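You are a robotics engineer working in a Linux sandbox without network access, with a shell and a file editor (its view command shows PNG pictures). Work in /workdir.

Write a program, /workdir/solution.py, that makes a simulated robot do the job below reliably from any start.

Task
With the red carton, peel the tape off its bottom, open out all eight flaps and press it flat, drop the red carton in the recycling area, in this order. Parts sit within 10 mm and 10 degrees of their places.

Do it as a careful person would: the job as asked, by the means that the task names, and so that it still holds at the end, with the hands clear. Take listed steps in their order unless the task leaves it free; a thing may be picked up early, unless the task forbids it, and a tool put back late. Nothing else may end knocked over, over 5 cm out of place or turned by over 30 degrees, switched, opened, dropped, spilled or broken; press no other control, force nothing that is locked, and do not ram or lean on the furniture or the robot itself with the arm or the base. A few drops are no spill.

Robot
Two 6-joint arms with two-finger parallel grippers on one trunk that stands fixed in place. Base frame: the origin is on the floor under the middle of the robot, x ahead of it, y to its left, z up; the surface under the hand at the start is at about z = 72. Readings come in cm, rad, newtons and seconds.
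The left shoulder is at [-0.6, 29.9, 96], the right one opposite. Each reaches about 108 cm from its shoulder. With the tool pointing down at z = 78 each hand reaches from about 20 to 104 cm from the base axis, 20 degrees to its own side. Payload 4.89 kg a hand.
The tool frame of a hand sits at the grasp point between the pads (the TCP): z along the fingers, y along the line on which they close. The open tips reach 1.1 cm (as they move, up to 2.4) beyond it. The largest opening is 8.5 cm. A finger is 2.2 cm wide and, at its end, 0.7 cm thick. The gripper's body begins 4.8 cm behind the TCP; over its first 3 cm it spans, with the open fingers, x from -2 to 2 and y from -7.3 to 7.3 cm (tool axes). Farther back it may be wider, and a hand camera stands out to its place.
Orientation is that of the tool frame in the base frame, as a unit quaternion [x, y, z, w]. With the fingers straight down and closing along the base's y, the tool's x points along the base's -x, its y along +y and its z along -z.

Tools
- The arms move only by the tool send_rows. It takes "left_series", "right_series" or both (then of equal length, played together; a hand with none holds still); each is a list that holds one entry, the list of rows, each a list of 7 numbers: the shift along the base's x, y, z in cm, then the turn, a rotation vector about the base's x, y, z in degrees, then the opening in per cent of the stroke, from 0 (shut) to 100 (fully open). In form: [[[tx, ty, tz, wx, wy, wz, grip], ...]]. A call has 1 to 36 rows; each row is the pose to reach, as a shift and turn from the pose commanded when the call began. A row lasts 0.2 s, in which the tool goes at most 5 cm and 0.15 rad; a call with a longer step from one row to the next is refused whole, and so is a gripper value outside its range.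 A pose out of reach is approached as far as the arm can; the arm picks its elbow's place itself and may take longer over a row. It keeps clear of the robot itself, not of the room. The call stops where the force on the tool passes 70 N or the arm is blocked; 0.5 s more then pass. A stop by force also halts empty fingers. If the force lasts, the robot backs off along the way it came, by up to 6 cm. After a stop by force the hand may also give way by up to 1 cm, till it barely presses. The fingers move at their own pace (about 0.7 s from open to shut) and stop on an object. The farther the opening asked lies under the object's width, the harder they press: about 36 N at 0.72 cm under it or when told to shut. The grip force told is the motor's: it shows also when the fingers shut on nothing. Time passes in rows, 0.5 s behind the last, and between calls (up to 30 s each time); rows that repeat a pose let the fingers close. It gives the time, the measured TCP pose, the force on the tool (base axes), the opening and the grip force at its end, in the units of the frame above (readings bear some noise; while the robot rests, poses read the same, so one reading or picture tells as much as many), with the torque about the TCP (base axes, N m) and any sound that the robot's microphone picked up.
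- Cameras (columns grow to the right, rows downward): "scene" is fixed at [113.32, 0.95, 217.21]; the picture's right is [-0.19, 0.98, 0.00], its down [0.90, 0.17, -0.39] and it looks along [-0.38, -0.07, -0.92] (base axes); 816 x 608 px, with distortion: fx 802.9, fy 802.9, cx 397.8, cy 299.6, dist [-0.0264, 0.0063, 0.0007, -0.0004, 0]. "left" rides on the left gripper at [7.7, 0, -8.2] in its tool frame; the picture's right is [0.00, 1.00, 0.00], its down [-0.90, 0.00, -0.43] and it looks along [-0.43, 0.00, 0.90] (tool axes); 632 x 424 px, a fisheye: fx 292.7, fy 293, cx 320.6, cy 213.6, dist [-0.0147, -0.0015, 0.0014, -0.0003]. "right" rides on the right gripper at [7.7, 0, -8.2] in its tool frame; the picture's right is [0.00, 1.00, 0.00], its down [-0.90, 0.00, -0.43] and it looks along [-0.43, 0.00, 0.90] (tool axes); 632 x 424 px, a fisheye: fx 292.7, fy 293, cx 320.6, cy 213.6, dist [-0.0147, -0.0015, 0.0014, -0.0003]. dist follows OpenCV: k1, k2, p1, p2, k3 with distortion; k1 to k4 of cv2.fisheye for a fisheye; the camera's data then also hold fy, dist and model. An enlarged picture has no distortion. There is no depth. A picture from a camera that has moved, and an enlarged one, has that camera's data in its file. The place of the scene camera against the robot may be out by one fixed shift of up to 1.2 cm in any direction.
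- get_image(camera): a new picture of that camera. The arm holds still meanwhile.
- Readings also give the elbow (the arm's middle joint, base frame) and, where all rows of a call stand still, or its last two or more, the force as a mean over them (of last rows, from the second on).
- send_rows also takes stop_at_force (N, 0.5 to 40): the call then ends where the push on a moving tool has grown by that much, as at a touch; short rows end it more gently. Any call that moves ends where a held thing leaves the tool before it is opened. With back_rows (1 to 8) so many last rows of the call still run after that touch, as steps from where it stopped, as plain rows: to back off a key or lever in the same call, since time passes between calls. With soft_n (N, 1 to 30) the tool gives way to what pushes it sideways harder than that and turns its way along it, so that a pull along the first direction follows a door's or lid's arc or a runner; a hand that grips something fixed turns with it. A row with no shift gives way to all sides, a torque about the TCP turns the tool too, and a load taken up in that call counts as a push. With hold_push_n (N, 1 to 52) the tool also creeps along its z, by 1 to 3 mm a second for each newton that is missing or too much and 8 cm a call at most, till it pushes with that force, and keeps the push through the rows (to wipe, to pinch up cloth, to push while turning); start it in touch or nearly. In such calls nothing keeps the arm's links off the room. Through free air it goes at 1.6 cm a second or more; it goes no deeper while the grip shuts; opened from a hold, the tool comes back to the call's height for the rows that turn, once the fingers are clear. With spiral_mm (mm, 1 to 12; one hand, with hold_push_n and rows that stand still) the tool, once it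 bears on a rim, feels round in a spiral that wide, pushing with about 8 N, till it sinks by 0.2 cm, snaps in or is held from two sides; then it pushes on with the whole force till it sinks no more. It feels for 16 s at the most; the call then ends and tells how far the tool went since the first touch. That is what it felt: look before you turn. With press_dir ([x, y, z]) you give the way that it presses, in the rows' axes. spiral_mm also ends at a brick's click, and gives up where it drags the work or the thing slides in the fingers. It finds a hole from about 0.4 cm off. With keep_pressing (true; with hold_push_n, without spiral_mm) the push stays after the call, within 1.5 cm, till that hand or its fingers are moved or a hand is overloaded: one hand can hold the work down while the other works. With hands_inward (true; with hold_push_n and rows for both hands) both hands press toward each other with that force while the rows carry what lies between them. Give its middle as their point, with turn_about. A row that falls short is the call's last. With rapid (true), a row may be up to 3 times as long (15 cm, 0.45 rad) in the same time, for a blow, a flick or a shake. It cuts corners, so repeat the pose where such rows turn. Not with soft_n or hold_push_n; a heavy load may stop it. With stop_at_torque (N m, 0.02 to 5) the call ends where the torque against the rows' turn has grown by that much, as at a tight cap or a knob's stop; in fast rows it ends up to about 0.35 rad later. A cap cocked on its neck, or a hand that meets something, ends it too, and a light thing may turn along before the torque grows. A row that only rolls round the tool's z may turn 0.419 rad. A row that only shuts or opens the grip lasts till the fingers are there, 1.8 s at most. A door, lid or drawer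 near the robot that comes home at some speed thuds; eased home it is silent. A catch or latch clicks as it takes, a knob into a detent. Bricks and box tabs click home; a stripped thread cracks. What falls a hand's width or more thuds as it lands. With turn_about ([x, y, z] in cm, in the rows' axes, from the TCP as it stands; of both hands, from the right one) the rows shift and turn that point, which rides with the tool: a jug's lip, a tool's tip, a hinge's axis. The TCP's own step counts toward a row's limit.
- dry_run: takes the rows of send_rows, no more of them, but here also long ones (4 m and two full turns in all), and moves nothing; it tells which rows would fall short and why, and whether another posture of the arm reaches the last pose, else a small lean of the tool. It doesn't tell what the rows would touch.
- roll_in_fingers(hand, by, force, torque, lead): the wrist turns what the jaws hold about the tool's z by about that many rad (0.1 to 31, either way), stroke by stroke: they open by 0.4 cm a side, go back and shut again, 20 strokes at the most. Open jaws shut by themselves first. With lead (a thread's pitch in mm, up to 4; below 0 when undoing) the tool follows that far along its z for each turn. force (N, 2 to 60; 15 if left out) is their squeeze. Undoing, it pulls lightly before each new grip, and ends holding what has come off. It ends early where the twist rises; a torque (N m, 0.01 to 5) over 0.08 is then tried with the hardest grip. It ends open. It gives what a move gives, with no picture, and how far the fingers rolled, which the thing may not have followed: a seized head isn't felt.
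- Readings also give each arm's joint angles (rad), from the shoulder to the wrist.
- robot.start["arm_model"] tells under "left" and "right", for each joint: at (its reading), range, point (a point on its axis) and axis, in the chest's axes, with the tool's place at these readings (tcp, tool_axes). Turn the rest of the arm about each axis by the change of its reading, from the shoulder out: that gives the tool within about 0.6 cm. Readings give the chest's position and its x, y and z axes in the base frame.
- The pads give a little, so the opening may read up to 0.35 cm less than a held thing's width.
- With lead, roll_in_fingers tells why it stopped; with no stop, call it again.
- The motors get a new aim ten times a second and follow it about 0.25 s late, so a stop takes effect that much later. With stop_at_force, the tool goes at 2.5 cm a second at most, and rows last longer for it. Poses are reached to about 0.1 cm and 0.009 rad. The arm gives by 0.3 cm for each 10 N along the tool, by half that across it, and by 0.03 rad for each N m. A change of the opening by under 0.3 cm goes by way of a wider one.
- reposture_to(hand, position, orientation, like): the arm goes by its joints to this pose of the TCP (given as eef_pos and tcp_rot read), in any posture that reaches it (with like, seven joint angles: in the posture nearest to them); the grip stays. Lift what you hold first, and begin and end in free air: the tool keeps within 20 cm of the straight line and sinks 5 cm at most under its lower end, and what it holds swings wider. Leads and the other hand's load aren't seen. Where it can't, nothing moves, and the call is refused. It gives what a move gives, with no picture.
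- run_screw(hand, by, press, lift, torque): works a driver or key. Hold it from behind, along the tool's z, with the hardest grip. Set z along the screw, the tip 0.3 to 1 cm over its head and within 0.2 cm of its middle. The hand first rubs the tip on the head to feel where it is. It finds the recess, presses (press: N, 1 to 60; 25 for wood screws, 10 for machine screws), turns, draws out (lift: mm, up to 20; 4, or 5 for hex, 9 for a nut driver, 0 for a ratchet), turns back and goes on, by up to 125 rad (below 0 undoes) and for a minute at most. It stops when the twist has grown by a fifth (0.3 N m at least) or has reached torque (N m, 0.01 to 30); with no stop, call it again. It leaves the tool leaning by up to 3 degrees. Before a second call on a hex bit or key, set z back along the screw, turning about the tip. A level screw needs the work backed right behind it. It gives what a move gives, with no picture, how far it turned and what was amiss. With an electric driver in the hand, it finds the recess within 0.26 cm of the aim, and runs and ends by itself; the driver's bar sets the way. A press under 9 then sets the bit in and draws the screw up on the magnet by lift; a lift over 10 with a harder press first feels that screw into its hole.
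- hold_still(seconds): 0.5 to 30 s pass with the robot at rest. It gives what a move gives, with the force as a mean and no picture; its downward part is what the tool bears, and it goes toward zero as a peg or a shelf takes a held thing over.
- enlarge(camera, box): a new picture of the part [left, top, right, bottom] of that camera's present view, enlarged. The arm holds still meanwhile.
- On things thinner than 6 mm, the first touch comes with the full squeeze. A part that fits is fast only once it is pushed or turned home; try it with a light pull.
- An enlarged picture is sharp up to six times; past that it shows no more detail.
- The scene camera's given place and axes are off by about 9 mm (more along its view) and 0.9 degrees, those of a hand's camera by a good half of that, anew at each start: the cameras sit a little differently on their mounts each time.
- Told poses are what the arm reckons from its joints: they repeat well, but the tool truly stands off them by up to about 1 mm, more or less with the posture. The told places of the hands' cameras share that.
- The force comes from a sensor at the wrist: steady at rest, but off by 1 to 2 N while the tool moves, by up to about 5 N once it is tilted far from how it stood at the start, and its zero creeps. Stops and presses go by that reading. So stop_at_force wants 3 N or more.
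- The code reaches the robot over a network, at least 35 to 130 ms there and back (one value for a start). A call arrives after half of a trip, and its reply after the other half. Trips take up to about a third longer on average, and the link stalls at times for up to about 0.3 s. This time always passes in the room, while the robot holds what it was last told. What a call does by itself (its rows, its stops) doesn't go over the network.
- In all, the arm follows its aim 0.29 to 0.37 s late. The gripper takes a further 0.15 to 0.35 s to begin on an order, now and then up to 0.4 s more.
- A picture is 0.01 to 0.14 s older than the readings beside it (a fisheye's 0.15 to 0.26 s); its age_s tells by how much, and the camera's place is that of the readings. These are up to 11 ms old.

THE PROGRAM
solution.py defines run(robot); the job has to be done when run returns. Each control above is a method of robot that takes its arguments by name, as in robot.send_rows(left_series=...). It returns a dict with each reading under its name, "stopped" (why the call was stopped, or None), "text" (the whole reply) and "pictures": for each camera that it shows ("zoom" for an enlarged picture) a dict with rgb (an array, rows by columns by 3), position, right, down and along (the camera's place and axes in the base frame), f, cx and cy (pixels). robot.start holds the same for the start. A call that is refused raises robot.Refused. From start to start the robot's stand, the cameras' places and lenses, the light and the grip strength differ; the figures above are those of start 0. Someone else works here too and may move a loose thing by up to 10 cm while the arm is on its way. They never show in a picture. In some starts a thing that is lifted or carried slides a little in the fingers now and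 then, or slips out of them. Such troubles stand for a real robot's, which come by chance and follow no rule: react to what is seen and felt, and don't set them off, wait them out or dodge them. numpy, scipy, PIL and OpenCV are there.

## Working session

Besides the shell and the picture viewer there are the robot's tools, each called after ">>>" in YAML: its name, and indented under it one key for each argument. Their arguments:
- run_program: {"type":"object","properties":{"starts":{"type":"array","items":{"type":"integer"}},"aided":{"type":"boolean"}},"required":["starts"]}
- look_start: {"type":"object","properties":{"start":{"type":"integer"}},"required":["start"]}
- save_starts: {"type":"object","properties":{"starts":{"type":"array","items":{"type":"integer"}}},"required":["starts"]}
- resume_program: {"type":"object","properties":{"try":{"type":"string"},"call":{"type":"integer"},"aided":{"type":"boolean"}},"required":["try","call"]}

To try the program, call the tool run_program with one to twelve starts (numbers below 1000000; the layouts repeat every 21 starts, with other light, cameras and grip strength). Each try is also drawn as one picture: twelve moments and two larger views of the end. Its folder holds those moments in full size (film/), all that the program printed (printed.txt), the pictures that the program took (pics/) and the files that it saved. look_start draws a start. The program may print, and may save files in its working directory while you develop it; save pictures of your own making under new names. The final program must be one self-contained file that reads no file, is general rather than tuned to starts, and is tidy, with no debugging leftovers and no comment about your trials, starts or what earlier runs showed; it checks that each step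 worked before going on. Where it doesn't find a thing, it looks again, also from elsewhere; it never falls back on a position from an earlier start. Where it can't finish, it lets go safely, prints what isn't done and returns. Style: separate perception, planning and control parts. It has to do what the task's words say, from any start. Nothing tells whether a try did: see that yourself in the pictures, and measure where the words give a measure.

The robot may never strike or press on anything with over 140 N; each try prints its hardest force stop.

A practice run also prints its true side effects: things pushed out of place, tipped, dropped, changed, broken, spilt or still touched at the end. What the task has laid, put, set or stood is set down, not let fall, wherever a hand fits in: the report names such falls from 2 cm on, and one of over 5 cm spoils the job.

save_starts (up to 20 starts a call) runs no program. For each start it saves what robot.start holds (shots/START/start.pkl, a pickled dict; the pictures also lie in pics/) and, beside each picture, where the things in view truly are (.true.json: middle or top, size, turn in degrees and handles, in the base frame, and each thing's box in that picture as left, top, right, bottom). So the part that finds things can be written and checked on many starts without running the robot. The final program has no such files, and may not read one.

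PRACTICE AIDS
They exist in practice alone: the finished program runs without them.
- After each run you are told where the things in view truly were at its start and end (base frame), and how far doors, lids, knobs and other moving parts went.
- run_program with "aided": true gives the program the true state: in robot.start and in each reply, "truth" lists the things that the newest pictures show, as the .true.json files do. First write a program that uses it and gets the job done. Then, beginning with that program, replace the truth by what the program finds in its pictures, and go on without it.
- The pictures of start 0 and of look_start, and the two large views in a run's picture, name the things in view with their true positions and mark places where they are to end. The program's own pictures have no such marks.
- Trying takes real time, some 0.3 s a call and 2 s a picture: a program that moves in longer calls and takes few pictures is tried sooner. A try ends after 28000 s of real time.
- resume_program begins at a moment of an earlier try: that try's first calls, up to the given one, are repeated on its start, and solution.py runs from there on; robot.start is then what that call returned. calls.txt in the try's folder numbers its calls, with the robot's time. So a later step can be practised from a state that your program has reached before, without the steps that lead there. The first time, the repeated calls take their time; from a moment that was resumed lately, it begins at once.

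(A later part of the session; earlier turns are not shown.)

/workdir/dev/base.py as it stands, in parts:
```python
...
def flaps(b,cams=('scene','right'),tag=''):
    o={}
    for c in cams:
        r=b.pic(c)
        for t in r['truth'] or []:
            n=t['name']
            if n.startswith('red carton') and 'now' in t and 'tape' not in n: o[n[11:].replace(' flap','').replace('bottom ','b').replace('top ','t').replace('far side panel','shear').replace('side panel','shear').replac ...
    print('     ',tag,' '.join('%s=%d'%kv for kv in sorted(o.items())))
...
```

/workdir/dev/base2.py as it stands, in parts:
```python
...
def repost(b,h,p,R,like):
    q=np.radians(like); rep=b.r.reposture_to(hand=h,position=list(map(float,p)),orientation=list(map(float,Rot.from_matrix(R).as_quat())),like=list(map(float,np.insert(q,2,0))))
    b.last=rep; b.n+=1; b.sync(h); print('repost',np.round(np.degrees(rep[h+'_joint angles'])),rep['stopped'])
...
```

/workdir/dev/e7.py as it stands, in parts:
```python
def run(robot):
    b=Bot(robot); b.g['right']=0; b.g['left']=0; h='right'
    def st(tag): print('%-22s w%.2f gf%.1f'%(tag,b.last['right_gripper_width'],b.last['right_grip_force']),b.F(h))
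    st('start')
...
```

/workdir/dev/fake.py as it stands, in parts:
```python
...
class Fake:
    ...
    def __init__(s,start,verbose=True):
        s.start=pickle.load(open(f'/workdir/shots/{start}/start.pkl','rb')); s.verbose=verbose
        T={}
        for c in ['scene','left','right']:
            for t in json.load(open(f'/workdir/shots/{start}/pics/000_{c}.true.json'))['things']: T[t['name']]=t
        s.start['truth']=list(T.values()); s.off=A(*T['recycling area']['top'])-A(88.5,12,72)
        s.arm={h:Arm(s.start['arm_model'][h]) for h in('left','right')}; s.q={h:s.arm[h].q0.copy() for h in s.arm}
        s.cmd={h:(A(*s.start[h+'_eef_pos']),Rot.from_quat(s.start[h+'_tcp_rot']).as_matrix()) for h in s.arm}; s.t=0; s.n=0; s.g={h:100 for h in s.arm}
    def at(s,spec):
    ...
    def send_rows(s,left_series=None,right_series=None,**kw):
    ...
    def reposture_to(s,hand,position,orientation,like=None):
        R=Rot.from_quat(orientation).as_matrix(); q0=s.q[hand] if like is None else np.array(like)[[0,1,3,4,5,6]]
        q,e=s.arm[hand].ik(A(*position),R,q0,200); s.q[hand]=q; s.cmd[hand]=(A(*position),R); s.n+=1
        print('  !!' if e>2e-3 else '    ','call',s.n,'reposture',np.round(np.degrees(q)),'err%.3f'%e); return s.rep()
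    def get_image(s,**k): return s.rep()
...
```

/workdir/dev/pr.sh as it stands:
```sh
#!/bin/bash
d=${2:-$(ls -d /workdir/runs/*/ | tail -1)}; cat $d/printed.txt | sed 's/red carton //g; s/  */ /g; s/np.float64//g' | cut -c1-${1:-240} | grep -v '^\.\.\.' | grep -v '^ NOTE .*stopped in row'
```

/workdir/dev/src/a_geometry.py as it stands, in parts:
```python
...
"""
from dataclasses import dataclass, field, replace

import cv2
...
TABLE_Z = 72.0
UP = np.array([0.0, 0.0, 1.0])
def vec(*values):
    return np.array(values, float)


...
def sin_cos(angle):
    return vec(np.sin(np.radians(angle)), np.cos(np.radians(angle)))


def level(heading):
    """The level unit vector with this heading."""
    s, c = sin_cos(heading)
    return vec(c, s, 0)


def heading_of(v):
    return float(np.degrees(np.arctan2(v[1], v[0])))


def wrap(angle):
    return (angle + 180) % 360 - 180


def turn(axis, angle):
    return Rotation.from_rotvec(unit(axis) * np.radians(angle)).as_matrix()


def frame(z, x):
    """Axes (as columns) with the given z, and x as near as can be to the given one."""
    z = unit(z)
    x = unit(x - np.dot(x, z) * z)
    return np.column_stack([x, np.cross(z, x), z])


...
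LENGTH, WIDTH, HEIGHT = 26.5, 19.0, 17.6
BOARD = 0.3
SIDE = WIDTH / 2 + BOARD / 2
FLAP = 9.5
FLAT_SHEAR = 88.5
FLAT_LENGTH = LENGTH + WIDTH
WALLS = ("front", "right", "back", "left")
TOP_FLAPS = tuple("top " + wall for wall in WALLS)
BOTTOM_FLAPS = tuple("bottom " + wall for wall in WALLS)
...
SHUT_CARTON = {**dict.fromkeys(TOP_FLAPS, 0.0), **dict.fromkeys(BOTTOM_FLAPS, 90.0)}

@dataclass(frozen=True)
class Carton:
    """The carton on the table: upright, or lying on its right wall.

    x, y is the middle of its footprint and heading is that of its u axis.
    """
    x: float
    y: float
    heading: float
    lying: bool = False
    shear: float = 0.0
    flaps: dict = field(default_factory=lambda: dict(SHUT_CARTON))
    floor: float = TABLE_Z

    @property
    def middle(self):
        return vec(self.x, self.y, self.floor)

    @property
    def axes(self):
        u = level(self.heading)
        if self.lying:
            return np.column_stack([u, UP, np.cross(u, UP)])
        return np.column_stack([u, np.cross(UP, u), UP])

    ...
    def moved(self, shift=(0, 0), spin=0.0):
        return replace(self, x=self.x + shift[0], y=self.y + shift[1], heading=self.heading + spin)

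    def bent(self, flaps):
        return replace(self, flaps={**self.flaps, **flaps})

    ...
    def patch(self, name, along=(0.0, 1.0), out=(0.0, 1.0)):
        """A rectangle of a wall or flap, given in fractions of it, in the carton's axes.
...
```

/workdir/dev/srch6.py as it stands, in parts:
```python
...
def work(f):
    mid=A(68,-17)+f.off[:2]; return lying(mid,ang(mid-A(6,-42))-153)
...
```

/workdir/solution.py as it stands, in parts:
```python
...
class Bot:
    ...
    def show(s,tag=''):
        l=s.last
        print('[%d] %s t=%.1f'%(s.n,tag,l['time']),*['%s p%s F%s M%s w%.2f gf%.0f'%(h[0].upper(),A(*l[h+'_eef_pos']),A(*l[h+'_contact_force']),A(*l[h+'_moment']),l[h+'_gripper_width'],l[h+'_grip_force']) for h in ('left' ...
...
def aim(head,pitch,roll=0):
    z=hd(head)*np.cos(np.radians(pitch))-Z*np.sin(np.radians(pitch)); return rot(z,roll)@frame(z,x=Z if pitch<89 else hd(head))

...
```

View /workdir/v/m.jpg

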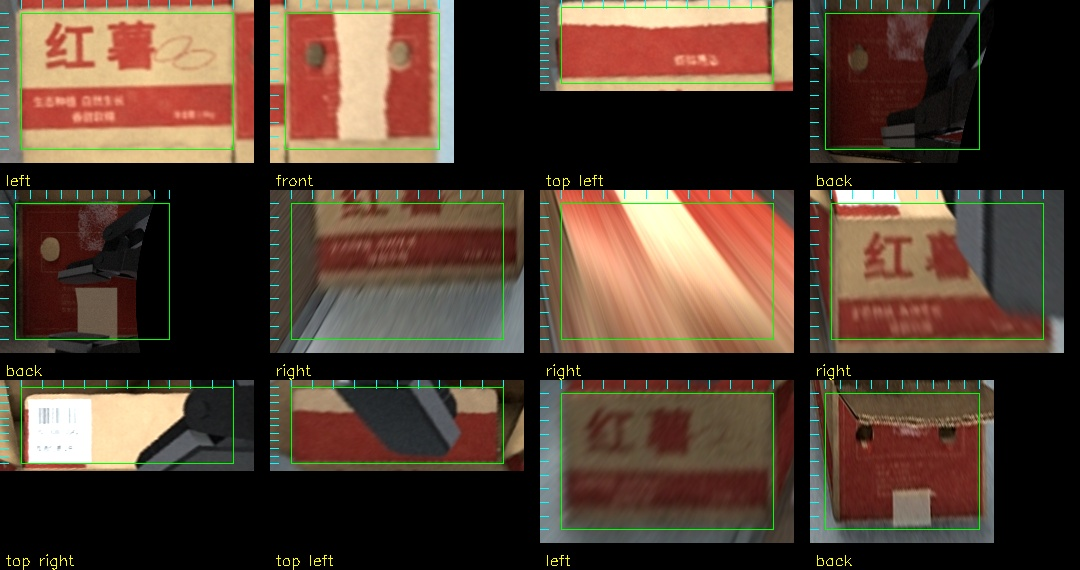

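```bash
cd /workdir/dev; cat > src/b_perception.py <<'EOF'


# ============================================================ perception

# The red print, as rectangles of the panels: name, along, out.
RED_PRINT = (
    ("left", (0.0, 1.0), (0.15, 0.46)),
    ("right", (0.0, 1.0), (0.15, 0.46)),
    ("top left", (0.0, 1.0), (0.06, 0.74)),
    ("front", (0.02, 0.33), (0.06, 0.98)),
    ("front", (0.67, 0.98), (0.06, 0.98)),
    ("back", (0.02, 0.98), (0.06, 0.98)),
)
# Colours are judged by their warmth, log(red / blue), and redness, log(red / green),
# both counted from those of the grey table top.
CARD_WARMTH = 0.50
PRINT_REDNESS = 0.62
TABLE_WARMTH = 0.13
WORK_ZONE = (vec(30, -60), vec(115, 55))


def project(picture, points):
    """Pixels of points in the base frame; points out of view land outside the picture."""
    offset = points - picture["position"]
    x, y, z = (offset @ picture[axis] for axis in ("right", "down", "along"))
    k = picture["dist"]
    if picture["model"] == "fisheye":
        r = np.hypot(x, y) + 1e-9
        t = np.arctan2(r, z)
        scale = t * (1 + k[0] * t**2 + k[1] * t**4 + k[2] * t**6 + k[3] * t**8) / r
        a, b, seen = x * scale, y * scale, t < 1.0
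    else:
        a, b = x / np.maximum(z, 1e-3), y / np.maximum(z, 1e-3)
        r = a * a + b * b
        scale, seen = 1 + k[0] * r + k[1] * r**2 + k[4] * r**3, r < 1.0
        a, b = (a * scale + 2 * k[2] * a * b + k[3] * (r + 2 * a * a),
                b * scale + k[2] * (r + 2 * b * b) + 2 * k[3] * a * b)
    pixels = np.stack([picture["f"] * a + picture["cx"], picture["fy"] * b + picture["cy"]], -1)
    return np.where(seen[..., None], pixels, -10).astype(np.float32)


def arm_spheres(reading, hand):
    """Spheres (centre, radius) that cover an arm, to keep it out of the pictures."""
    tcp = vec(*reading[hand + "_eef_pos"])
    x, y, z = Rotation.from_quat(reading[hand + "_tcp_rot"]).as_matrix().T
    half = reading[hand + "_gripper_width"] / 2
    tip = 2.4 - 1.3 * half / 4.25
    wrist, elbow = tcp - 26 * z, vec(*reading[hand + "_elbow"])
    links = [(tcp - 10 * z, tcp - 20 * z, 5.0), (wrist, wrist, 8.0), (wrist - 6 * z, elbow, 12.0)]
    for side in (y, -y):
        knuckle = tcp + (tip - 4.8) * z + (half + 1.7) * side
        links += [(tcp + (tip - 0.6) * z + (half + 0.4) * side, knuckle - side, 1.5),
                  (knuckle, tcp - 8 * z + 5.5 * side, 2.1),
                  (knuckle - side, tcp - 7 * z + side, 2.2)]
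    return [(a + t * (b - a), radius) for a, b, radius in links for t in np.linspace(0, 1, 9)]


class Photo:
    """A picture, read as colour measures along any lines of sight."""

    def __init__(self, picture, reading):
        self.picture = {key: np.array(value) if isinstance(value, list) else value
                        for key, value in picture.items()}
        self.position = self.picture["position"]
        self.spheres = arm_spheres(reading, "left") + arm_spheres(reading, "right")
        self.spheres = [(c - self.position, r) for c, r in self.spheres]
        self.image = cv2.GaussianBlur(picture["rgb"].astype(np.float32), (0, 0), 0.8)
        self.grey = np.zeros(2)
        warmth, redness, seen = self.sample(plane_grid((62, 108), (-45, 35), 1.0))
        table = seen & (warmth <= np.percentile(warmth[seen], 50)) if seen.any() else seen
        if table.any():
            self.grey = vec(np.median(warmth[table]), np.median(redness[table]))

    def sample(self, points):
        """Warmth, redness and whether the view is clear, toward a grid of points."""
        pixels = project(self.picture, points)
        rgb = cv2.remap(self.image, pixels, None, cv2.INTER_LINEAR, borderValue=(-1e4,) * 3)
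        seen = rgb.max(axis=-1) > 8
        rays = (points - self.position).astype(np.float32)
        rays /= np.linalg.norm(rays, axis=-1, keepdims=True)
        for centre, radius in self.spheres:
            if centre @ centre > 1.5 * radius**2:
                seen &= rays @ centre.astype(np.float32) < np.sqrt(centre @ centre - radius**2)
        red, green, blue = np.moveaxis(np.log(np.maximum(rgb, 0) + 1), -1, 0)
        return red - blue - self.grey[0], red - green - self.grey[1], seen


def plane_grid(xs, ys, step, z=TABLE_Z):
    x, y = np.meshgrid(np.arange(*xs, step), np.arange(*ys, step), indexing="ij")
    return np.stack([x, y, np.full(x.shape, z)], -1)


class View:
    """The part of a photo around a target, redrawn as by a pinhole camera aimed at it."""

    def __init__(self, photo, target, size=360, radius=42.0):
        self.position = photo.position
        self.axes = frame(target - self.position, photo.picture["right"])
        self.size = size
        self.focal = size / 2 / min(radius / np.linalg.norm(target - self.position), 1.3)
        a, b = np.meshgrid(*[(np.arange(size) - size / 2) / self.focal] * 2)
        rays = np.stack([a, b, np.ones_like(a)], -1) @ self.axes.T
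        warmth, redness, seen = photo.sample(self.position + rays)
        self.card = (np.clip((warmth - CARD_WARMTH) / 0.08, -1, 1) * seen).astype(np.float32)
        self.red = (np.clip((redness - PRINT_REDNESS) / 0.2 + 0.5, 0, 1) * seen).astype(np.float32)

    def draw(self, quads):
        """The mask that these quadrilaterals of the base frame cover."""
        local = (quads - self.position) @ self.axes
        pixels = local[..., :2] / np.maximum(local[..., 2:], 2.0) * self.focal + self.size / 2
        mask = np.zeros((self.size, self.size), np.uint8)
        for quad in np.round(pixels * 16).astype(np.int32):
            cv2.fillConvexPoly(mask, quad, 1, shift=4)
        return mask

    def masks(self, panels, prints):
        normals = np.cross(prints[:, 1] - prints[:, 0], prints[:, 3] - prints[:, 0])
        facing = np.sum(normals * (self.position - prints[:, 0]), axis=1) > 0
        return self.draw(panels), self.draw(prints[facing])


def masked_sum(values, mask):
    return cv2.mean(values, mask)[0] * cv2.countNonZero(mask)


def outline(carton):
    """The carton's twelve panels and its red print, in its own axes."""
    panels = [carton.patch(name) for name in WALLS + TOP_FLAPS + BOTTOM_FLAPS]
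    return np.array(panels), np.array([carton.patch(*zone) for zone in RED_PRINT])


def placed(carton, shape):
    return [quads @ carton.axes.T + carton.origin for quads in shape]


def match(views, carton, shape=None):
    """How much card the carton's outline covers, and how much red its print."""
    quads = placed(carton, shape or outline(carton))
    total = 0.0
    for view in views:
        card, red = view.masks(*quads)
        total += masked_sum(view.card, card) + 2 * masked_sum(view.red, red)
    return total


def agreement(views, carton):
    """From 0 to 1: how well the carton explains the card and the red in and near its outline."""
    quads = placed(carton, outline(carton))
    hit, missed, red_hit, red_near = np.zeros(4)
    for view in views:
        card, red = view.masks(*quads)
        near = cv2.dilate(card, np.ones((view.size // 14,) * 2, np.uint8))
        hit += masked_sum(np.maximum(view.card, 0), card)
        missed += masked_sum(np.maximum(-view.card, 0), card)
        missed += masked_sum(np.maximum(view.card, 0), near - card)
        red_hit += masked_sum(view.red, red)
        red_near += masked_sum(view.red, near)
    return hit / (hit + missed + 1) * min(1.0, red_hit / (0.65 * red_near + 30))


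def fit_place(views, carton, steps):
    """Shift and turn the carton, in ever finer steps, till it matches best."""
    shape = outline(carton)
    best = match(views, carton, shape)
    for step in steps:
        for _ in range(12):
            start = best
            for move in np.vstack([np.diag([1, 1, 3]), -np.diag([1, 1, 3])]) * step:
                trial = carton.moved(move[:2], move[2])
                score = match(views, trial, shape)
                if score > best:
                    carton, best = trial, score
            if best == start:
                break
    return carton


def fit_flaps(views, carton, names, changes):
    """Bend each named flap by whichever of these angles matches best, the least if in doubt."""
    for name in names:
        angles = carton.flaps[name] + vec(*changes)
        trials = [carton.bent({name: angle}) for angle in angles if -100 <= angle <= 125]
        carton = max(trials, key=lambda trial: match(views, trial)
                     - 0.3 * abs(trial.flaps[name] - carton.flaps[name]))
    return carton


def fit_carton(views, carton, flaps):
    """Refine a guess of the carton's place and of the named flaps."""
    for steps, spread in (((3, 1.5), 90), ((1.5, 0.7), 30), ((0.6, 0.3), 12)):
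        carton = fit_place(views, carton, steps)
        carton = fit_flaps(views, carton, flaps, np.linspace(-spread, spread, 9))
    return fit_place(views, carton, (0.3, 0.12))


def red_spot(photos, height):
    """The middle of the red that shows in the work zone, taken to be at this height."""
    grid = plane_grid(*zip(*WORK_ZONE), 0.5, TABLE_Z + height)
    for photo in photos:
        _, redness, seen = photo.sample(grid)
        red = seen & (redness > PRINT_REDNESS + 0.15)
        crowd = cv2.blur(red.astype(np.float32), (60, 60))
        peak = grid[np.unravel_index(crowd.argmax(), crowd.shape)]
        red &= np.linalg.norm(grid - peak, axis=-1) < 28
        if red.sum() > 60:
            return grid[red].mean(axis=0)
    return None


def search_carton(photos, shapes, flaps):
    """Find the carton anywhere in the work zone, in one of the given shapes."""
    found = []
    for shape in shapes:
        spot = red_spot(photos, 1.0 if shape.shear else 14.0)
        if spot is None:
            continue
        rough = [View(photo, spot, size=110, radius=50.0) for photo in photos]
        guesses = [fit_place(rough, replace(shape, x=spot[0], y=spot[1], heading=heading), (4, 2))
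                   for heading in range(0, 360, 30)]
        guesses.sort(key=lambda guess: -match(rough, guess))
        best = max((fit_carton(rough, guess, flaps) for guess in guesses[:3]),
                   key=lambda guess: match(rough, guess))
        found.append(track_carton(photos, best, flaps))
    return max(found, key=lambda pair: pair[1], default=(None, 0.0))


def track_carton(photos, guess, flaps):
    """The carton near where it is expected, and how well the pictures agree with it."""
    target = guess.middle + UP * (0.0 if guess.shear else 10.0)
    views = [View(photo, target) for photo in photos]
    carton = fit_carton(views, guess, flaps)
    return replace(carton, heading=carton.heading % 360), agreement(views, carton)
EOF
cat > P.py <<'EOF'
import pickle,json,glob,time,sys
exec(open('/workdir/dev/src/a_geometry.py').read()); exec(open('/workdir/dev/src/b_perception.py').read())
np.set_printoptions(precision=2,suppress=True,linewidth=200)
def start(i):
    s=pickle.load(open(f'/workdir/shots/{i}/start.pkl','rb')); T={}
    for c in ['scene','left','right']:
        for t in json.load(open(f'/workdir/shots/{i}/pics/000_{c}.true.json'))['things']: T[t['name']]=t
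    off=vec(*T['recycling area']['top'])[:2]-(88.5,12)
    return s,off,Carton(72.23+off[0],-20.35+off[1],2.8).bent({'top right':51,'top left':27,'top front':-53,'top back':-29})
def overlay(photo,C,size=360):
    target=C.middle+UP*(0 if C.shear else 10); v=View(photo,target,size)
    a,b=np.meshgrid(*[(np.arange(size)-size/2)/v.focal]*2); rays=np.stack([a,b,np.ones_like(a)],-1)@v.axes.T
    im=np.clip(cv2.remap(photo.image,project(photo.picture,v.position+rays),None,cv2.INTER_LINEAR)*1.3,0,255).astype(np.uint8)
    im2=np.stack([127+100*v.card+0*v.red,127+100*v.card-200*v.red,127+100*v.card-200*v.red],-1).clip(0,255).astype(np.uint8)
    m,r=v.masks(*placed(C,outline(C)))
    for I in(im,im2):
        cv2.drawContours(I,cv2.findContours(m,cv2.RETR_LIST,cv2.CHAIN_APPROX_NONE)[0],-1,(0,255,0)); cv2.drawContours(I,cv2.findContours(r,cv2.RETR_LIST,cv2.CHAIN_APPROX_NONE)[0],-1,(0,200,255))
    return np.vstack([im,im2])
def save(ims,cols=5):
    ims=ims+[ims[0]*0]*(-len(ims)%cols); cv2.imwrite('/workdir/v/m.jpg',np.vstack([np.hstack(ims[i:i+cols]) for i in range(0,len(ims),cols)])[...,::-1])
EOF
cat > t.py <<'EOF'
from P import *
ims=[]
for i in range(0,40,3):
    s,off,T=start(i); o=[]
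    for c in('scene','left','right'):
        t=time.time(); ph=Photo(s['pictures'][c],s); C,q=search_carton([ph],[Carton(0,0,0)],TOP_FLAPS)
        if C: o.append('%s %s q%.2f %s'%(c[0],vec(C.x-T.x,C.y-T.y,wrap(C.heading-T.heading)),q,np.round([C.flaps[n]-T.flaps[n] for n in TOP_FLAPS]).astype(int)))
        if i in(0,3,15) and C: ims.append(overlay(ph,C,300))
    print(i,*o,'%.1fs'%(time.time()-t))
save(ims)
EOF
python3 t.py
```

```text
0 s [-3.04 -1.3   0.8 ] q0.91 [ 42 -28 -30  -4] l [-0.05 -0.08 -1.72] q0.89 [ 5 -6 36 -4] r [  -3.03   -1.09 -177.94] q0.76 [ 53 -21  -1  16] 0.6s
3 s [-6.16  0.57 -0.16] q0.87 [ 53 -28 -54  -4] l [ -3.14  -2.9  109.7 ] q0.70 [ 23 -64  29  63] r [  -0.33    0.27 -179.2 ] q0.91 [ 53 -26 -19   2] 0.6s
6 s [-2.42  1.01  0.62] q0.91 [ 24 -38 -16  -4] l [-0.72 -0.36 -1.18] q0.94 [ 5  2 29 18] r [-6.71 -1.23  2.96] q0.03 [ 50 -34  -1  -4] 0.6s
9 s [-4.36  1.15  0.44] q0.79 [ 40 -40 -52  -2] l [-0.89  0.19 -0.52] q0.88 [11 16 29 -8] r [  7.12   5.91 146.  ] q0.52 [ 64 -51  29  21] 0.6s
12 l [-1.29 -0.23 -2.8 ] q0.92 [ 8 14 29 -6] r [  0.09   0.24 179.18] q0.80 [ 53 -26 -30  45] 0.6s
15 s [0.38 0.91 0.5 ] q0.91 [-19 -28   8  -2] l [0.16 0.09 1.1 ] q0.94 [ 0 -2 29 -4] r [ -2.19  -0.   179.6 ] q0.77 [ 95 -18 -16  22] 0.7s
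18 s [ -1.49   0.91 178.76] q0.87 [  5 -28  16  64] l [-0.45 -0.06 -0.16] q0.90 [  2   2  29 -42] r [-0.98  0.23  1.04] q0.84 [132 -28  29  63] 0.6s
21 s [ 2.56 -1.55 -0.04] q0.88 [-18 -40   4  -4] l [-0.44 -0.24 -0.76] q0.93 [ 5  2 29 -2] r [ 22.44 -13.68 102.2 ] q0.48 [113  26 -68 -28] 0.7s
24 s [1.58 0.42 0.8 ] q0.91 [-12 -28   5   0] l [ -1.67  -4.15 127.7 ] q0.60 [ 34 -51  20  -4] r [  -1.7    -0.61 -176.5 ] q0.82 [ 59 -26 -16  15] 0.6s
27 l [0.55 0.15 1.7 ] q0.87 [  0 -74  29  -2] r [29.57  3.09  5.  ] q0.90 [ -1 -28  29 -27] 0.6s
30 s [-0.93 -0.54  0.14] q0.88 [ 30 -40 -16   2] l [-0.74 -0.18 -2.86] q0.91 [ 5 16 29 -2] r [  -1.84   -0.48 -179.26] q0.80 [ 70 -21 -16  14] 0.6s
33 l [ 0.73  0.28 -0.7 ] q0.92 [ 2  0 29 56] r [   0.01   -0.32 -179.08] q0.88 [ 65 -28 -22  15] 0.7s
36 s [ 1.7   1.32 -0.4 ] q0.89 [-34 -28  14   0] l [-0.02 -0.31  0.14] q0.93 [ 4 -4 29  2] r [  -6.6    -0.56 -178.3 ] q0.63 [ 17 -26  14 -12] 0.7s
39 s [0.07 1.8  0.2 ] q0.85 [-18 -48  -1   0] l [0.58 0.77 1.7 ] q0.80 [  0 -72  29  -9] r [  -0.72    0.09 -177.58] q0.85 [ 53 -26  80 -22] 0.6s
```

View /workdir/v/m.jpg

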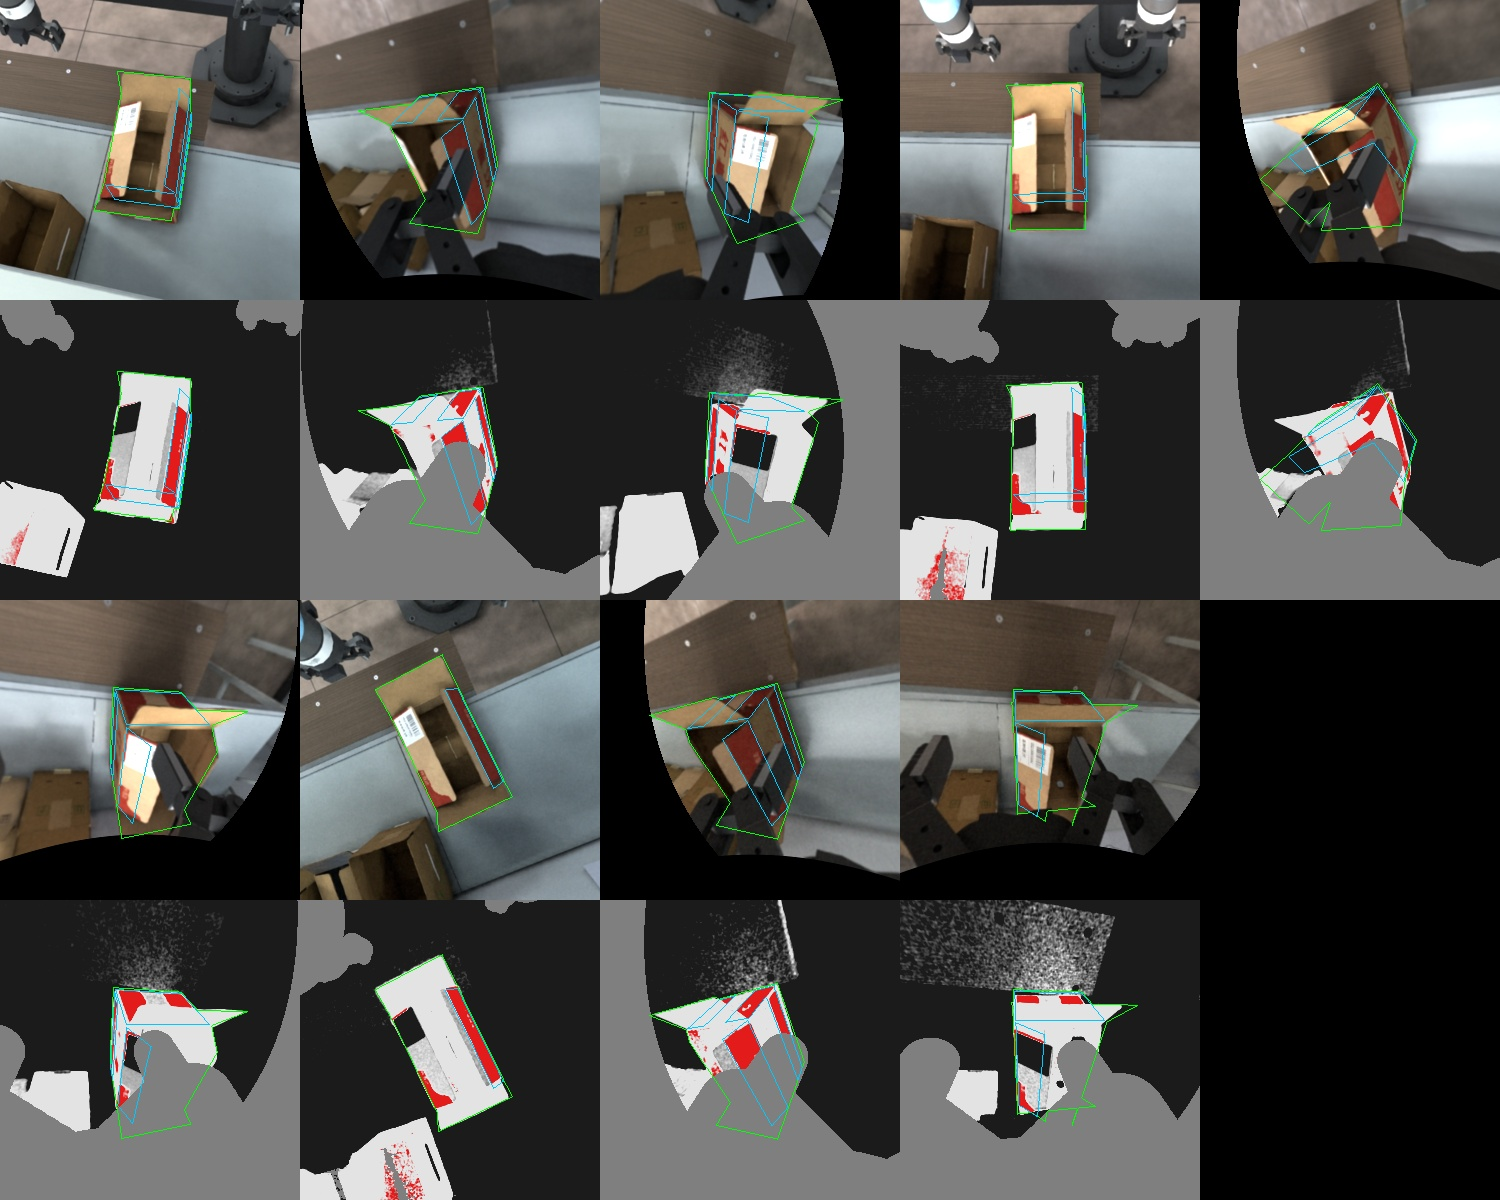

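```bash
cd /workdir; dev/pr.sh 150 runs/021_start5 | sed -n '/ wall t=/,/^CALL 54/p' | grep -v -E "^ (b|t|c|s|e)[a-z_]*[=\[]" | sed 's/L p.*R p/R p/'| cut -c1-120; tail -5 runs/021_start5/printed.txt | cut -c1-200
```

```text
[20] wall t=45.5 R p[59.51 -7.58 82. ] F[-0.2 0.5 -0.4] M[-0.12 -0.08 -0.03] w3
[22] under t=48.0 R p[57.53 -9.7 81.96] F[ 0.2 0.5 -0.7] M[-0.14 -0.04 -0.04] w
[24] pinch t=51.3 R p[59.22 -8.92 81.95] F[ 2.9 1.5 -0.5] M[-0.07 -0.07 0.02] w0.0
tab up [26] p(28.90 3.74) pull 2.4 at 130 v-1.8 Mz -0.06 | hold u7.8 w-0.4 N47.3 w0.03
a1=40 [27] p(31.28 2.42) pull 14.4 at 117 v-0.9 Mz 0.01 | hold u8.7 w-0.1 N48.2 w0.03
a1=80 [28] p(33.09 -0.43) pull 10.3 at 177 v-1.1 Mz 0.16 | hold u8.0 w-0.2 N49.2 w0.09
a1=120 [29] p(32.33 -4.16) pull 2.2 at 202 v-0.2 Mz -0.03 | hold u7.5 w-0.2 N47.3 w0.03
a1=155 [30] p(29.99 -6.27) pull 4.5 at 142 v0.1 Mz 0.07 | hold u7.8 w-0.4 N47.6 w0.03
a1=190 [31] p(26.92 -6.85) pull 4.2 at 176 v0.1 Mz 0.06 | hold u7.1 w-0.9 N47.7 w0.03
s=3.00 [34] p(23.67 -9.65) pull 12.9 at 203 v0.5 Mz 0.34 | hold u5.8 w-2.4 N47.3 w0.09
s=6.00 [35] p(20.07 -12.55) pull 14.6 at 196 v-0.6 Mz 0.31 | hold u6.0 w-2.4 N47.4 w0.09
s=9.00 [37] p(16.55 -15.44) pull 16.1 at 190 v-0.4 Mz 0.27 | hold u6.0 w-2.6 N48.5 w0.09
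s=12.00 [38] p(13.06 -18.33) pull 16.3 at 190 v-0.3 Mz 0.33 | hold u5.6 w-2.4 N47.7 w0.09
s=15.00 [40] p(9.50 -21.40) pull 16.0 at 190 v-0.8 Mz 0.31 | hold u5.6 w-2.2 N47.1 w0.09
s=18.00 [41] p(6.01 -24.28) pull 16.1 at 190 v-0.6 Mz 0.32 | hold u5.7 w-1.7 N47.7 w0.09
s=21.00 [43] p(2.36 -27.55) pull 6.4 at 176 v-0.9 Mz 0.20 | hold u4.8 w-2.1 N47.9 w0.03
s=24.00 [44] p(-1.05 -30.28) pull 15.7 at 191 v-0.7 Mz 0.31 | hold u4.5 w-2.5 N45.9 w0.09
s=27.00 [46] p(-4.75 -33.62) pull 1.5 at 133 v-1.0 Mz 0.03 | hold u-0.3 w-3.7 N46.9 w0.03
s=30.00 [47] p(-8.30 -36.55) pull 2.3 at 150 v-1.0 Mz 0.02 | hold u-0.5 w-3.6 N46.1 w0.03
STOPPED stopped in row 7 (right hand): the force on the tool changed by as much as was asked; the commanded pose now lie
[50] down t=90.6 R p[ 54.01 -92.01 74.59] F[ 1.2 -0.5 1.2] M[0.04 0.03 0.06] 
CALL 54
     bottom_back=-0 end_panel=-88 red carton c[98.1, 12.0, 72.7] yaw0.0 tilt90
[177] on flat t=256.3 L p[78.25 11.99 74.05] F[-4.6  1.3 11.9] M[ 0.07 -0.05  0.01] w8.55 gf2 R p[ 45.   -45.13 109.52] F[ 0.3 -0.3  0.6] M[0.04 0.03 0.  ] w0.00 gf17
[178] slid t=259.3 L p[88.19 11.92 74.04] F[-5.9 -0.6 13.2] M[ 0.11 -0.04  0.02] w8.55 gf0 R p[ 44.98 -45.17 109.53] F[ 0.7 -0.7  0.2] M[0.07 0.09 0.01] w0.00 gf17
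       
........................................................................................................................................................................................................
```

```bash
cd /workdir/dev; python3 - <<'EOF'
s=open('src/a_geometry.py').read()
s=s.replace("from dataclasses import dataclass, field, replace\n","from collections import namedtuple\nfrom dataclasses import dataclass, field, replace\n")
s+='''

@dataclass(frozen=True)
class Table:
    """The grey table, known by its near left corner, and the bench in front of its right part."""
    corner: np.ndarray

    @property
    def nook(self):
        """Where the bench's end meets the table; to the left of it the floor is open."""
        return self.corner + vec(-0.5, -45, 0)

    @property
    def recycling_area(self):
        """The middle of the table's free end, under the sign."""
        return self.corner + vec(28, -26, 0)

    def bears(self, point, margin=2.0):
        on_table = point[0] > self.corner[0] + margin and point[1] < self.corner[1] - margin
        on_bench = point[0] > self.nook[0] - 20 + margin and point[1] < self.nook[1] - margin
        return on_table or on_bench
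'''
open('src/a_geometry.py','w').write(s)
s=open('src/b_perception.py').read()
s+='''

def find_table(photo):
    """The table, from its near and its left edge against the floor; None if they don't show."""
    step, inward, along = 0.25, 16, 140
    grid = plane_grid((40, 115), (-15, 65), step)
    warmth, _, seen = photo.sample(grid)
    grey = np.clip((TABLE_WARMTH - warmth) / 0.06, -1, 1) * (seen & (warmth < CARD_WARMTH))
    # Two strips inside the corner should be grey, and the two beside them should not.
    near, left = np.zeros((2, along + inward, along + inward), np.float32)
    near[:inward, :along], near[inward:2 * inward, :along] = -1, 1
    left[inward:, along:], left[inward:, along - inward:along] = -1, 1
    scores = [cv2.matchTemplate(grey.astype(np.float32), strips, cv2.TM_CCORR) / np.abs(strips).sum()
              for strips in (near, left)]
    best = np.unravel_index(np.argmax(sum(scores)), scores[0].shape)
    if min(score[best] for score in scores) < 0.35:
        return None
    return Table(grid[best[0] + inward, best[1] + along] - vec(step, step, 0) / 2)
'''
open('src/b_perception.py','w').write(s)
EOF
cat > src/c_planning.py <<'EOF'


# ============================================================== planning

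Tool = namedtuple("Tool", "position axes grip")
OPEN, SHUT = 100.0, 0.0
HALF_STROKE = 4.27
SHUT_TIP, OPEN_TIP = 2.35, 1.1      # how far the fingertips reach beyond the TCP
PAD, HALF_FINGER = 0.7, 1.1         # a fingertip's thickness and half its width
CAMERA = vec(7.7, 0, -8.2)
ARM_BASES = {"left": vec(6, 42, 0), "right": vec(6, -42, 0)}
SAFE_Z = TABLE_Z + 38

BACK_FACE = LENGTH + BOARD / 2      # u of the back wall's outer face
TOP_FACE = SIDE + BOARD / 2         # v of the wall that is uppermost when the carton lies
FLAT_THICKNESS = 0.9
TAB_ROOT = 4.5                      # the tape is stuck this far up the back wall; its end is loose
TAB_ANGLE = 70.0                    # the loose end is pinched at this angle to the wall


def aimed(heading, pitch=90.0):
    """Tool axes with the fingers pointing this way, closing level, and the camera underneath."""
    s, c = sin_cos(pitch)
    return frame(c * level(heading) - s * UP, -s * level(heading) - c * UP)


def with_point(offset, point, axes, grip):
    """The tool pose that brings a point of the hand, given in tool axes, to a place."""
    return Tool(point - axes @ offset, axes, grip)


def shifted(tool, shift):
    return tool._replace(position=tool.position + shift)


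def eased(count):
    return (1 - np.cos(np.linspace(0, np.pi, count + 1)[1:])) / 2


# ---- places

def work_place(table):
    """Lying across the nook, with the bottom toward the right arm and room to fold over."""
    x, y, _ = table.nook + vec(9, -11, 0)
    return Carton(x, y, 137.0, lying=True)


def flat_place(grip_edge, heading):
    """The flat carton with the middle of its back edge at this point."""
    x, y, _ = grip_edge - level(heading) * FLAT_LENGTH / 2
    return Carton(x, y, heading, True, FLAT_SHEAR, dict.fromkeys(SHUT_CARTON, 0.0))


def pick_up_place(table):
    """Over the nook, where a finger can get under the flat carton."""
    return flat_place(table.nook + vec(-7, 7.5, 0), 132.0)


def set_down_place(table):
    """In the recycling area, with just the gripped edge still over the floor."""
    return flat_place(vec(table.corner[0] - 6.5, table.recycling_area[1], 0), 180.0)


def final_place(table):
    return flat_place(table.recycling_area - vec(FLAT_LENGTH / 2, 0, 0), 180.0)


# ---- looking

def looking(eye, target):
    """The camera at the eye, with the target well clear of the fingers."""
    offset = target - eye
    pitch = np.degrees(np.arctan2(-offset[2], np.hypot(*offset[:2]))) + 15
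    return with_point(CAMERA, eye, aimed(heading_of(offset), pitch), OPEN)


def table_view(attempt):
    """Over the table's free end, from where both of its edges stand against the floor."""
    eye = vec(70, 14, TABLE_Z + 48) + attempt * vec(4, -4, 0)
    return with_point(CAMERA, eye, aimed(70.0), OPEN)


def overview(table, hand, target, attempt=0):
    eye = table.nook + (vec(-14, 26, 50) if hand == "left" else vec(-6, -26, 52))
    return looking(eye + attempt * vec(-5, -3, 3), target)


def mouth_view(carton, attempt=0):
    """Looking through the lying carton from its bottom end."""
    place = carton.at(LENGTH / 2 + 2 * attempt, 6 + 2 * attempt, -16)
    return Tool(place, aimed(carton.heading - 90, 42), OPEN)


# ---- laying the carton on its side

GRIP_DEPTH = 5.4        # from the top left flap's hinge to the TCP
HANG_CLEARANCE = 2.0


def flap_grip_axes(carton):
    """Fingers down, leaning outward in the flap's plane if the carton is far away."""
    reach = carton.middle - ARM_BASES["right"]
    lean = np.clip((np.hypot(*reach[:2]) - 72) * 2.5, 0, 28) * np.cos(
        np.radians(heading_of(reach) - carton.heading))
    return aimed(carton.heading, 90 - lean)


def flap_straddle(carton):
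    """The open fingers on either side of the top left flap."""
    v = SIDE - 5.5 * sin_cos(carton.flaps["top left"])[0]
    place = carton.at(LENGTH / 2, v, HEIGHT - BOARD + GRIP_DEPTH)
    return Tool(place, flap_grip_axes(carton), OPEN)


def flap_closing(carton):
    """The fingers close and stand the flap straight up as they do."""
    start = flap_straddle(carton)
    shift = carton.axes[:, 1] * (SIDE - carton.local(start.position)[1])
    return [shifted(start, shift * k)._replace(grip=OPEN - 85 * k) for k in np.linspace(0, 1, 8)[1:]]


def laying_down(carton, goal):
    """Three stretches: lift till the carton hangs, turn it over the goal, and lower it onto its side.

    Hung from one top edge it touches down on the opposite bottom edge and tips about that.
    """
    diagonal = np.hypot(SIDE + TOP_FACE, HEIGHT - BOARD)
    hang_z = TABLE_Z + diagonal + GRIP_DEPTH + HANG_CLEARANCE
    axes, top_side = flap_grip_axes(carton), goal.axes[:, 2]
    start = flap_closing(carton)[-1].position
    hung = carton.at(LENGTH / 2, 3, hang_z - TABLE_Z)
    over = goal.middle - top_side * HEIGHT / 2 + UP * (hang_z - TABLE_Z)
    spin = wrap(goal.heading - carton.heading)
    bow = vec(-5, 0, 0) * abs(spin) / 135
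    lift = [Tool(start + (hung - start) * vec(k * k, k * k, k), axes, SHUT) for k in eased(10)]
    swing = [Tool(hung + (over - hung) * k + bow * np.sin(np.pi * k), turn(UP, spin * k) @ axes, SHUT)
             for k in eased(30)]
    tip = [shifted(swing[-1], -UP * drop * HANG_CLEARANCE) for drop in (0.5, 0.85, 1.0)]
    for angle in np.linspace(0, np.degrees(np.arcsin((HEIGHT - BOARD) / diagonal)), 12)[1:]:
        s, c = sin_cos(angle)
        tip.append(shifted(tip[2], diagonal * (s * top_side + (c - 1) * UP)))
    return lift, swing, tip


def holding(carton):
    """The left fingertips on the lying carton's upper wall."""
    return with_point(vec(0, 0, SHUT_TIP), carton.at(20, TOP_FACE, 10), aimed(carton.heading + 90), SHUT)


# ---- the tape

def probing(carton, face):
    """A corner of the shut fingertips on the back wall or the bottom, and the face's normal."""
    if face == "back":
        point, normal, heading, side = carton.at(BACK_FACE, -3.5, 3.5), carton.axes[:, 0], -160, -1
    else:
        point, normal, heading, side = carton.at(24.5, -3.5, 0), -carton.axes[:, 2], -115, 1
    corner = vec(-HALF_FINGER, side * PAD, SHUT_TIP)
    return with_point(corner, point, aimed(carton.heading + heading, 50), SHUT), normal


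def at_tab(carton, w, gap, grip):
    """The finger next to the back wall at this height on it, and this far off it."""
    s, c = sin_cos(TAB_ANGLE)
    tab, across, v = vec(s, 0, c), vec(c, 0, -s), vec(0, 1, 0)
    steep, slant = sin_cos(60)
    axes = carton.axes @ frame(-slant * tab - steep * v, steep * tab - slant * v)
    pad = vec(BACK_FACE + gap + PAD * c, -1.2, w) + across * HALF_STROKE * grip / OPEN
    return with_point(vec(-HALF_FINGER, 0, SHUT_TIP), carton.at(*pad), axes, grip)


def tab_approach(carton):
    """Round the corner with the tab between the fingers."""
    return [shifted(at_tab(carton, 0, 5, 45), 6 * UP), at_tab(carton, TAB_ROOT + 3.1, 4, 45)]


def tab_scoop(carton):
    """To the wall, along it under the tab, and closing while that finger stays in place."""
    slide = [at_tab(carton, TAB_ROOT + w, 0.1, 45) for w in (3.1, 0.2)]
    closing = [at_tab(carton, TAB_ROOT + 0.12, 0.1, grip) for grip in (39, 33, 27, 21, 15)]
    return slide, closing, at_tab(carton, TAB_ROOT + 0.12, 0.1, SHUT)


def pulling(carton, root, angle):
    """The pinched tab with its root at (u, w), pointing this way (0 is along w, 90 along u)."""
    pinch = tab_scoop(carton)[2]
    spin = turn(UP, angle - TAB_ANGLE)
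    lever = pinch.position - carton.at(BACK_FACE, 0, TAB_ROOT)
    return Tool(carton.at(root[0], 0, root[1]) + spin @ lever, spin @ pinch.axes, SHUT)


def round_the_corner(carton, angle, radius):
    """The piece on the back wall swung by this angle about the carton's bottom edge."""
    root = vec(BACK_FACE, -0.1) + radius * sin_cos(angle)
    return pulling(carton, root, np.interp(angle, (0, 80, 130, 190), (110, 112, 145, 150)))


def off_the_bottom(carton, peeled):
    """This much of the tape pulled off the bottom, nearly square to it."""
    return pulling(carton, vec(LENGTH - peeled, -0.4) + (TAB_ROOT + peeled) * sin_cos(190), 150)


def tape_spot(table):
    """On the bench, far enough along for the strip to trail clear of the work."""
    return vec(table.nook[0] - 11, ARM_BASES["right"][1] - 50, TABLE_Z)


# ---- the bottom flaps

def behind_flap(carton, point, slant, pitch):
    """The leading corner of one open finger at a point, the hand coming from the back wall's side."""
    corner = vec(-HALF_FINGER, HALF_STROKE, OPEN_TIP)
    return with_point(corner, carton.at(*point), aimed(carton.heading + 180 + slant, pitch), OPEN)


def side_flap_stroke(carton, name, bias):
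    """Approach, entry and sweep for a side flap.

    Freed of the tape the flap stands ajar, so a finger fits in behind its end.
    """
    upper = name == "bottom left"
    v, pitch = (0.9, 40) if upper else (-0.7, 46)
    w = bias - 0.2
    approach = [behind_flap(carton, point, 28, pitch) for point in ((33, 8, -8), (29, v, -1.5))]
    entry = [behind_flap(carton, point, slant, pitch) for point, slant in (
        ((27.2, v, w), 28), ((26.0, v, w), 28), ((25.5, 1.1 * v, w - 0.55), 28), ((24.6, 1.5 * v, -1.8), 24))]
    sweep = []
    for angle in np.linspace(70, -60, 14) if upper else np.linspace(70, -4, 9):
        s, c = sin_cos(angle)
        slant = np.interp(angle, (30, 70), (10, 20))
        if upper:
            sweep.append(behind_flap(carton, (24, SIDE - 1.9 - 6.8 * s, 0.2 - 6.8 * c), slant, pitch))
        else:
            point = (23.5, -SIDE + 6.8 * s + 1.6 * c, 0.2 - 6.8 * c)
            sweep.append(behind_flap(carton, point, slant, np.interp(angle, (30, 70), (62, 50))))
    clear = shifted(sweep[-1], carton.axes @ (vec(6, -1, -1) if upper else vec(6, 4, -1)))
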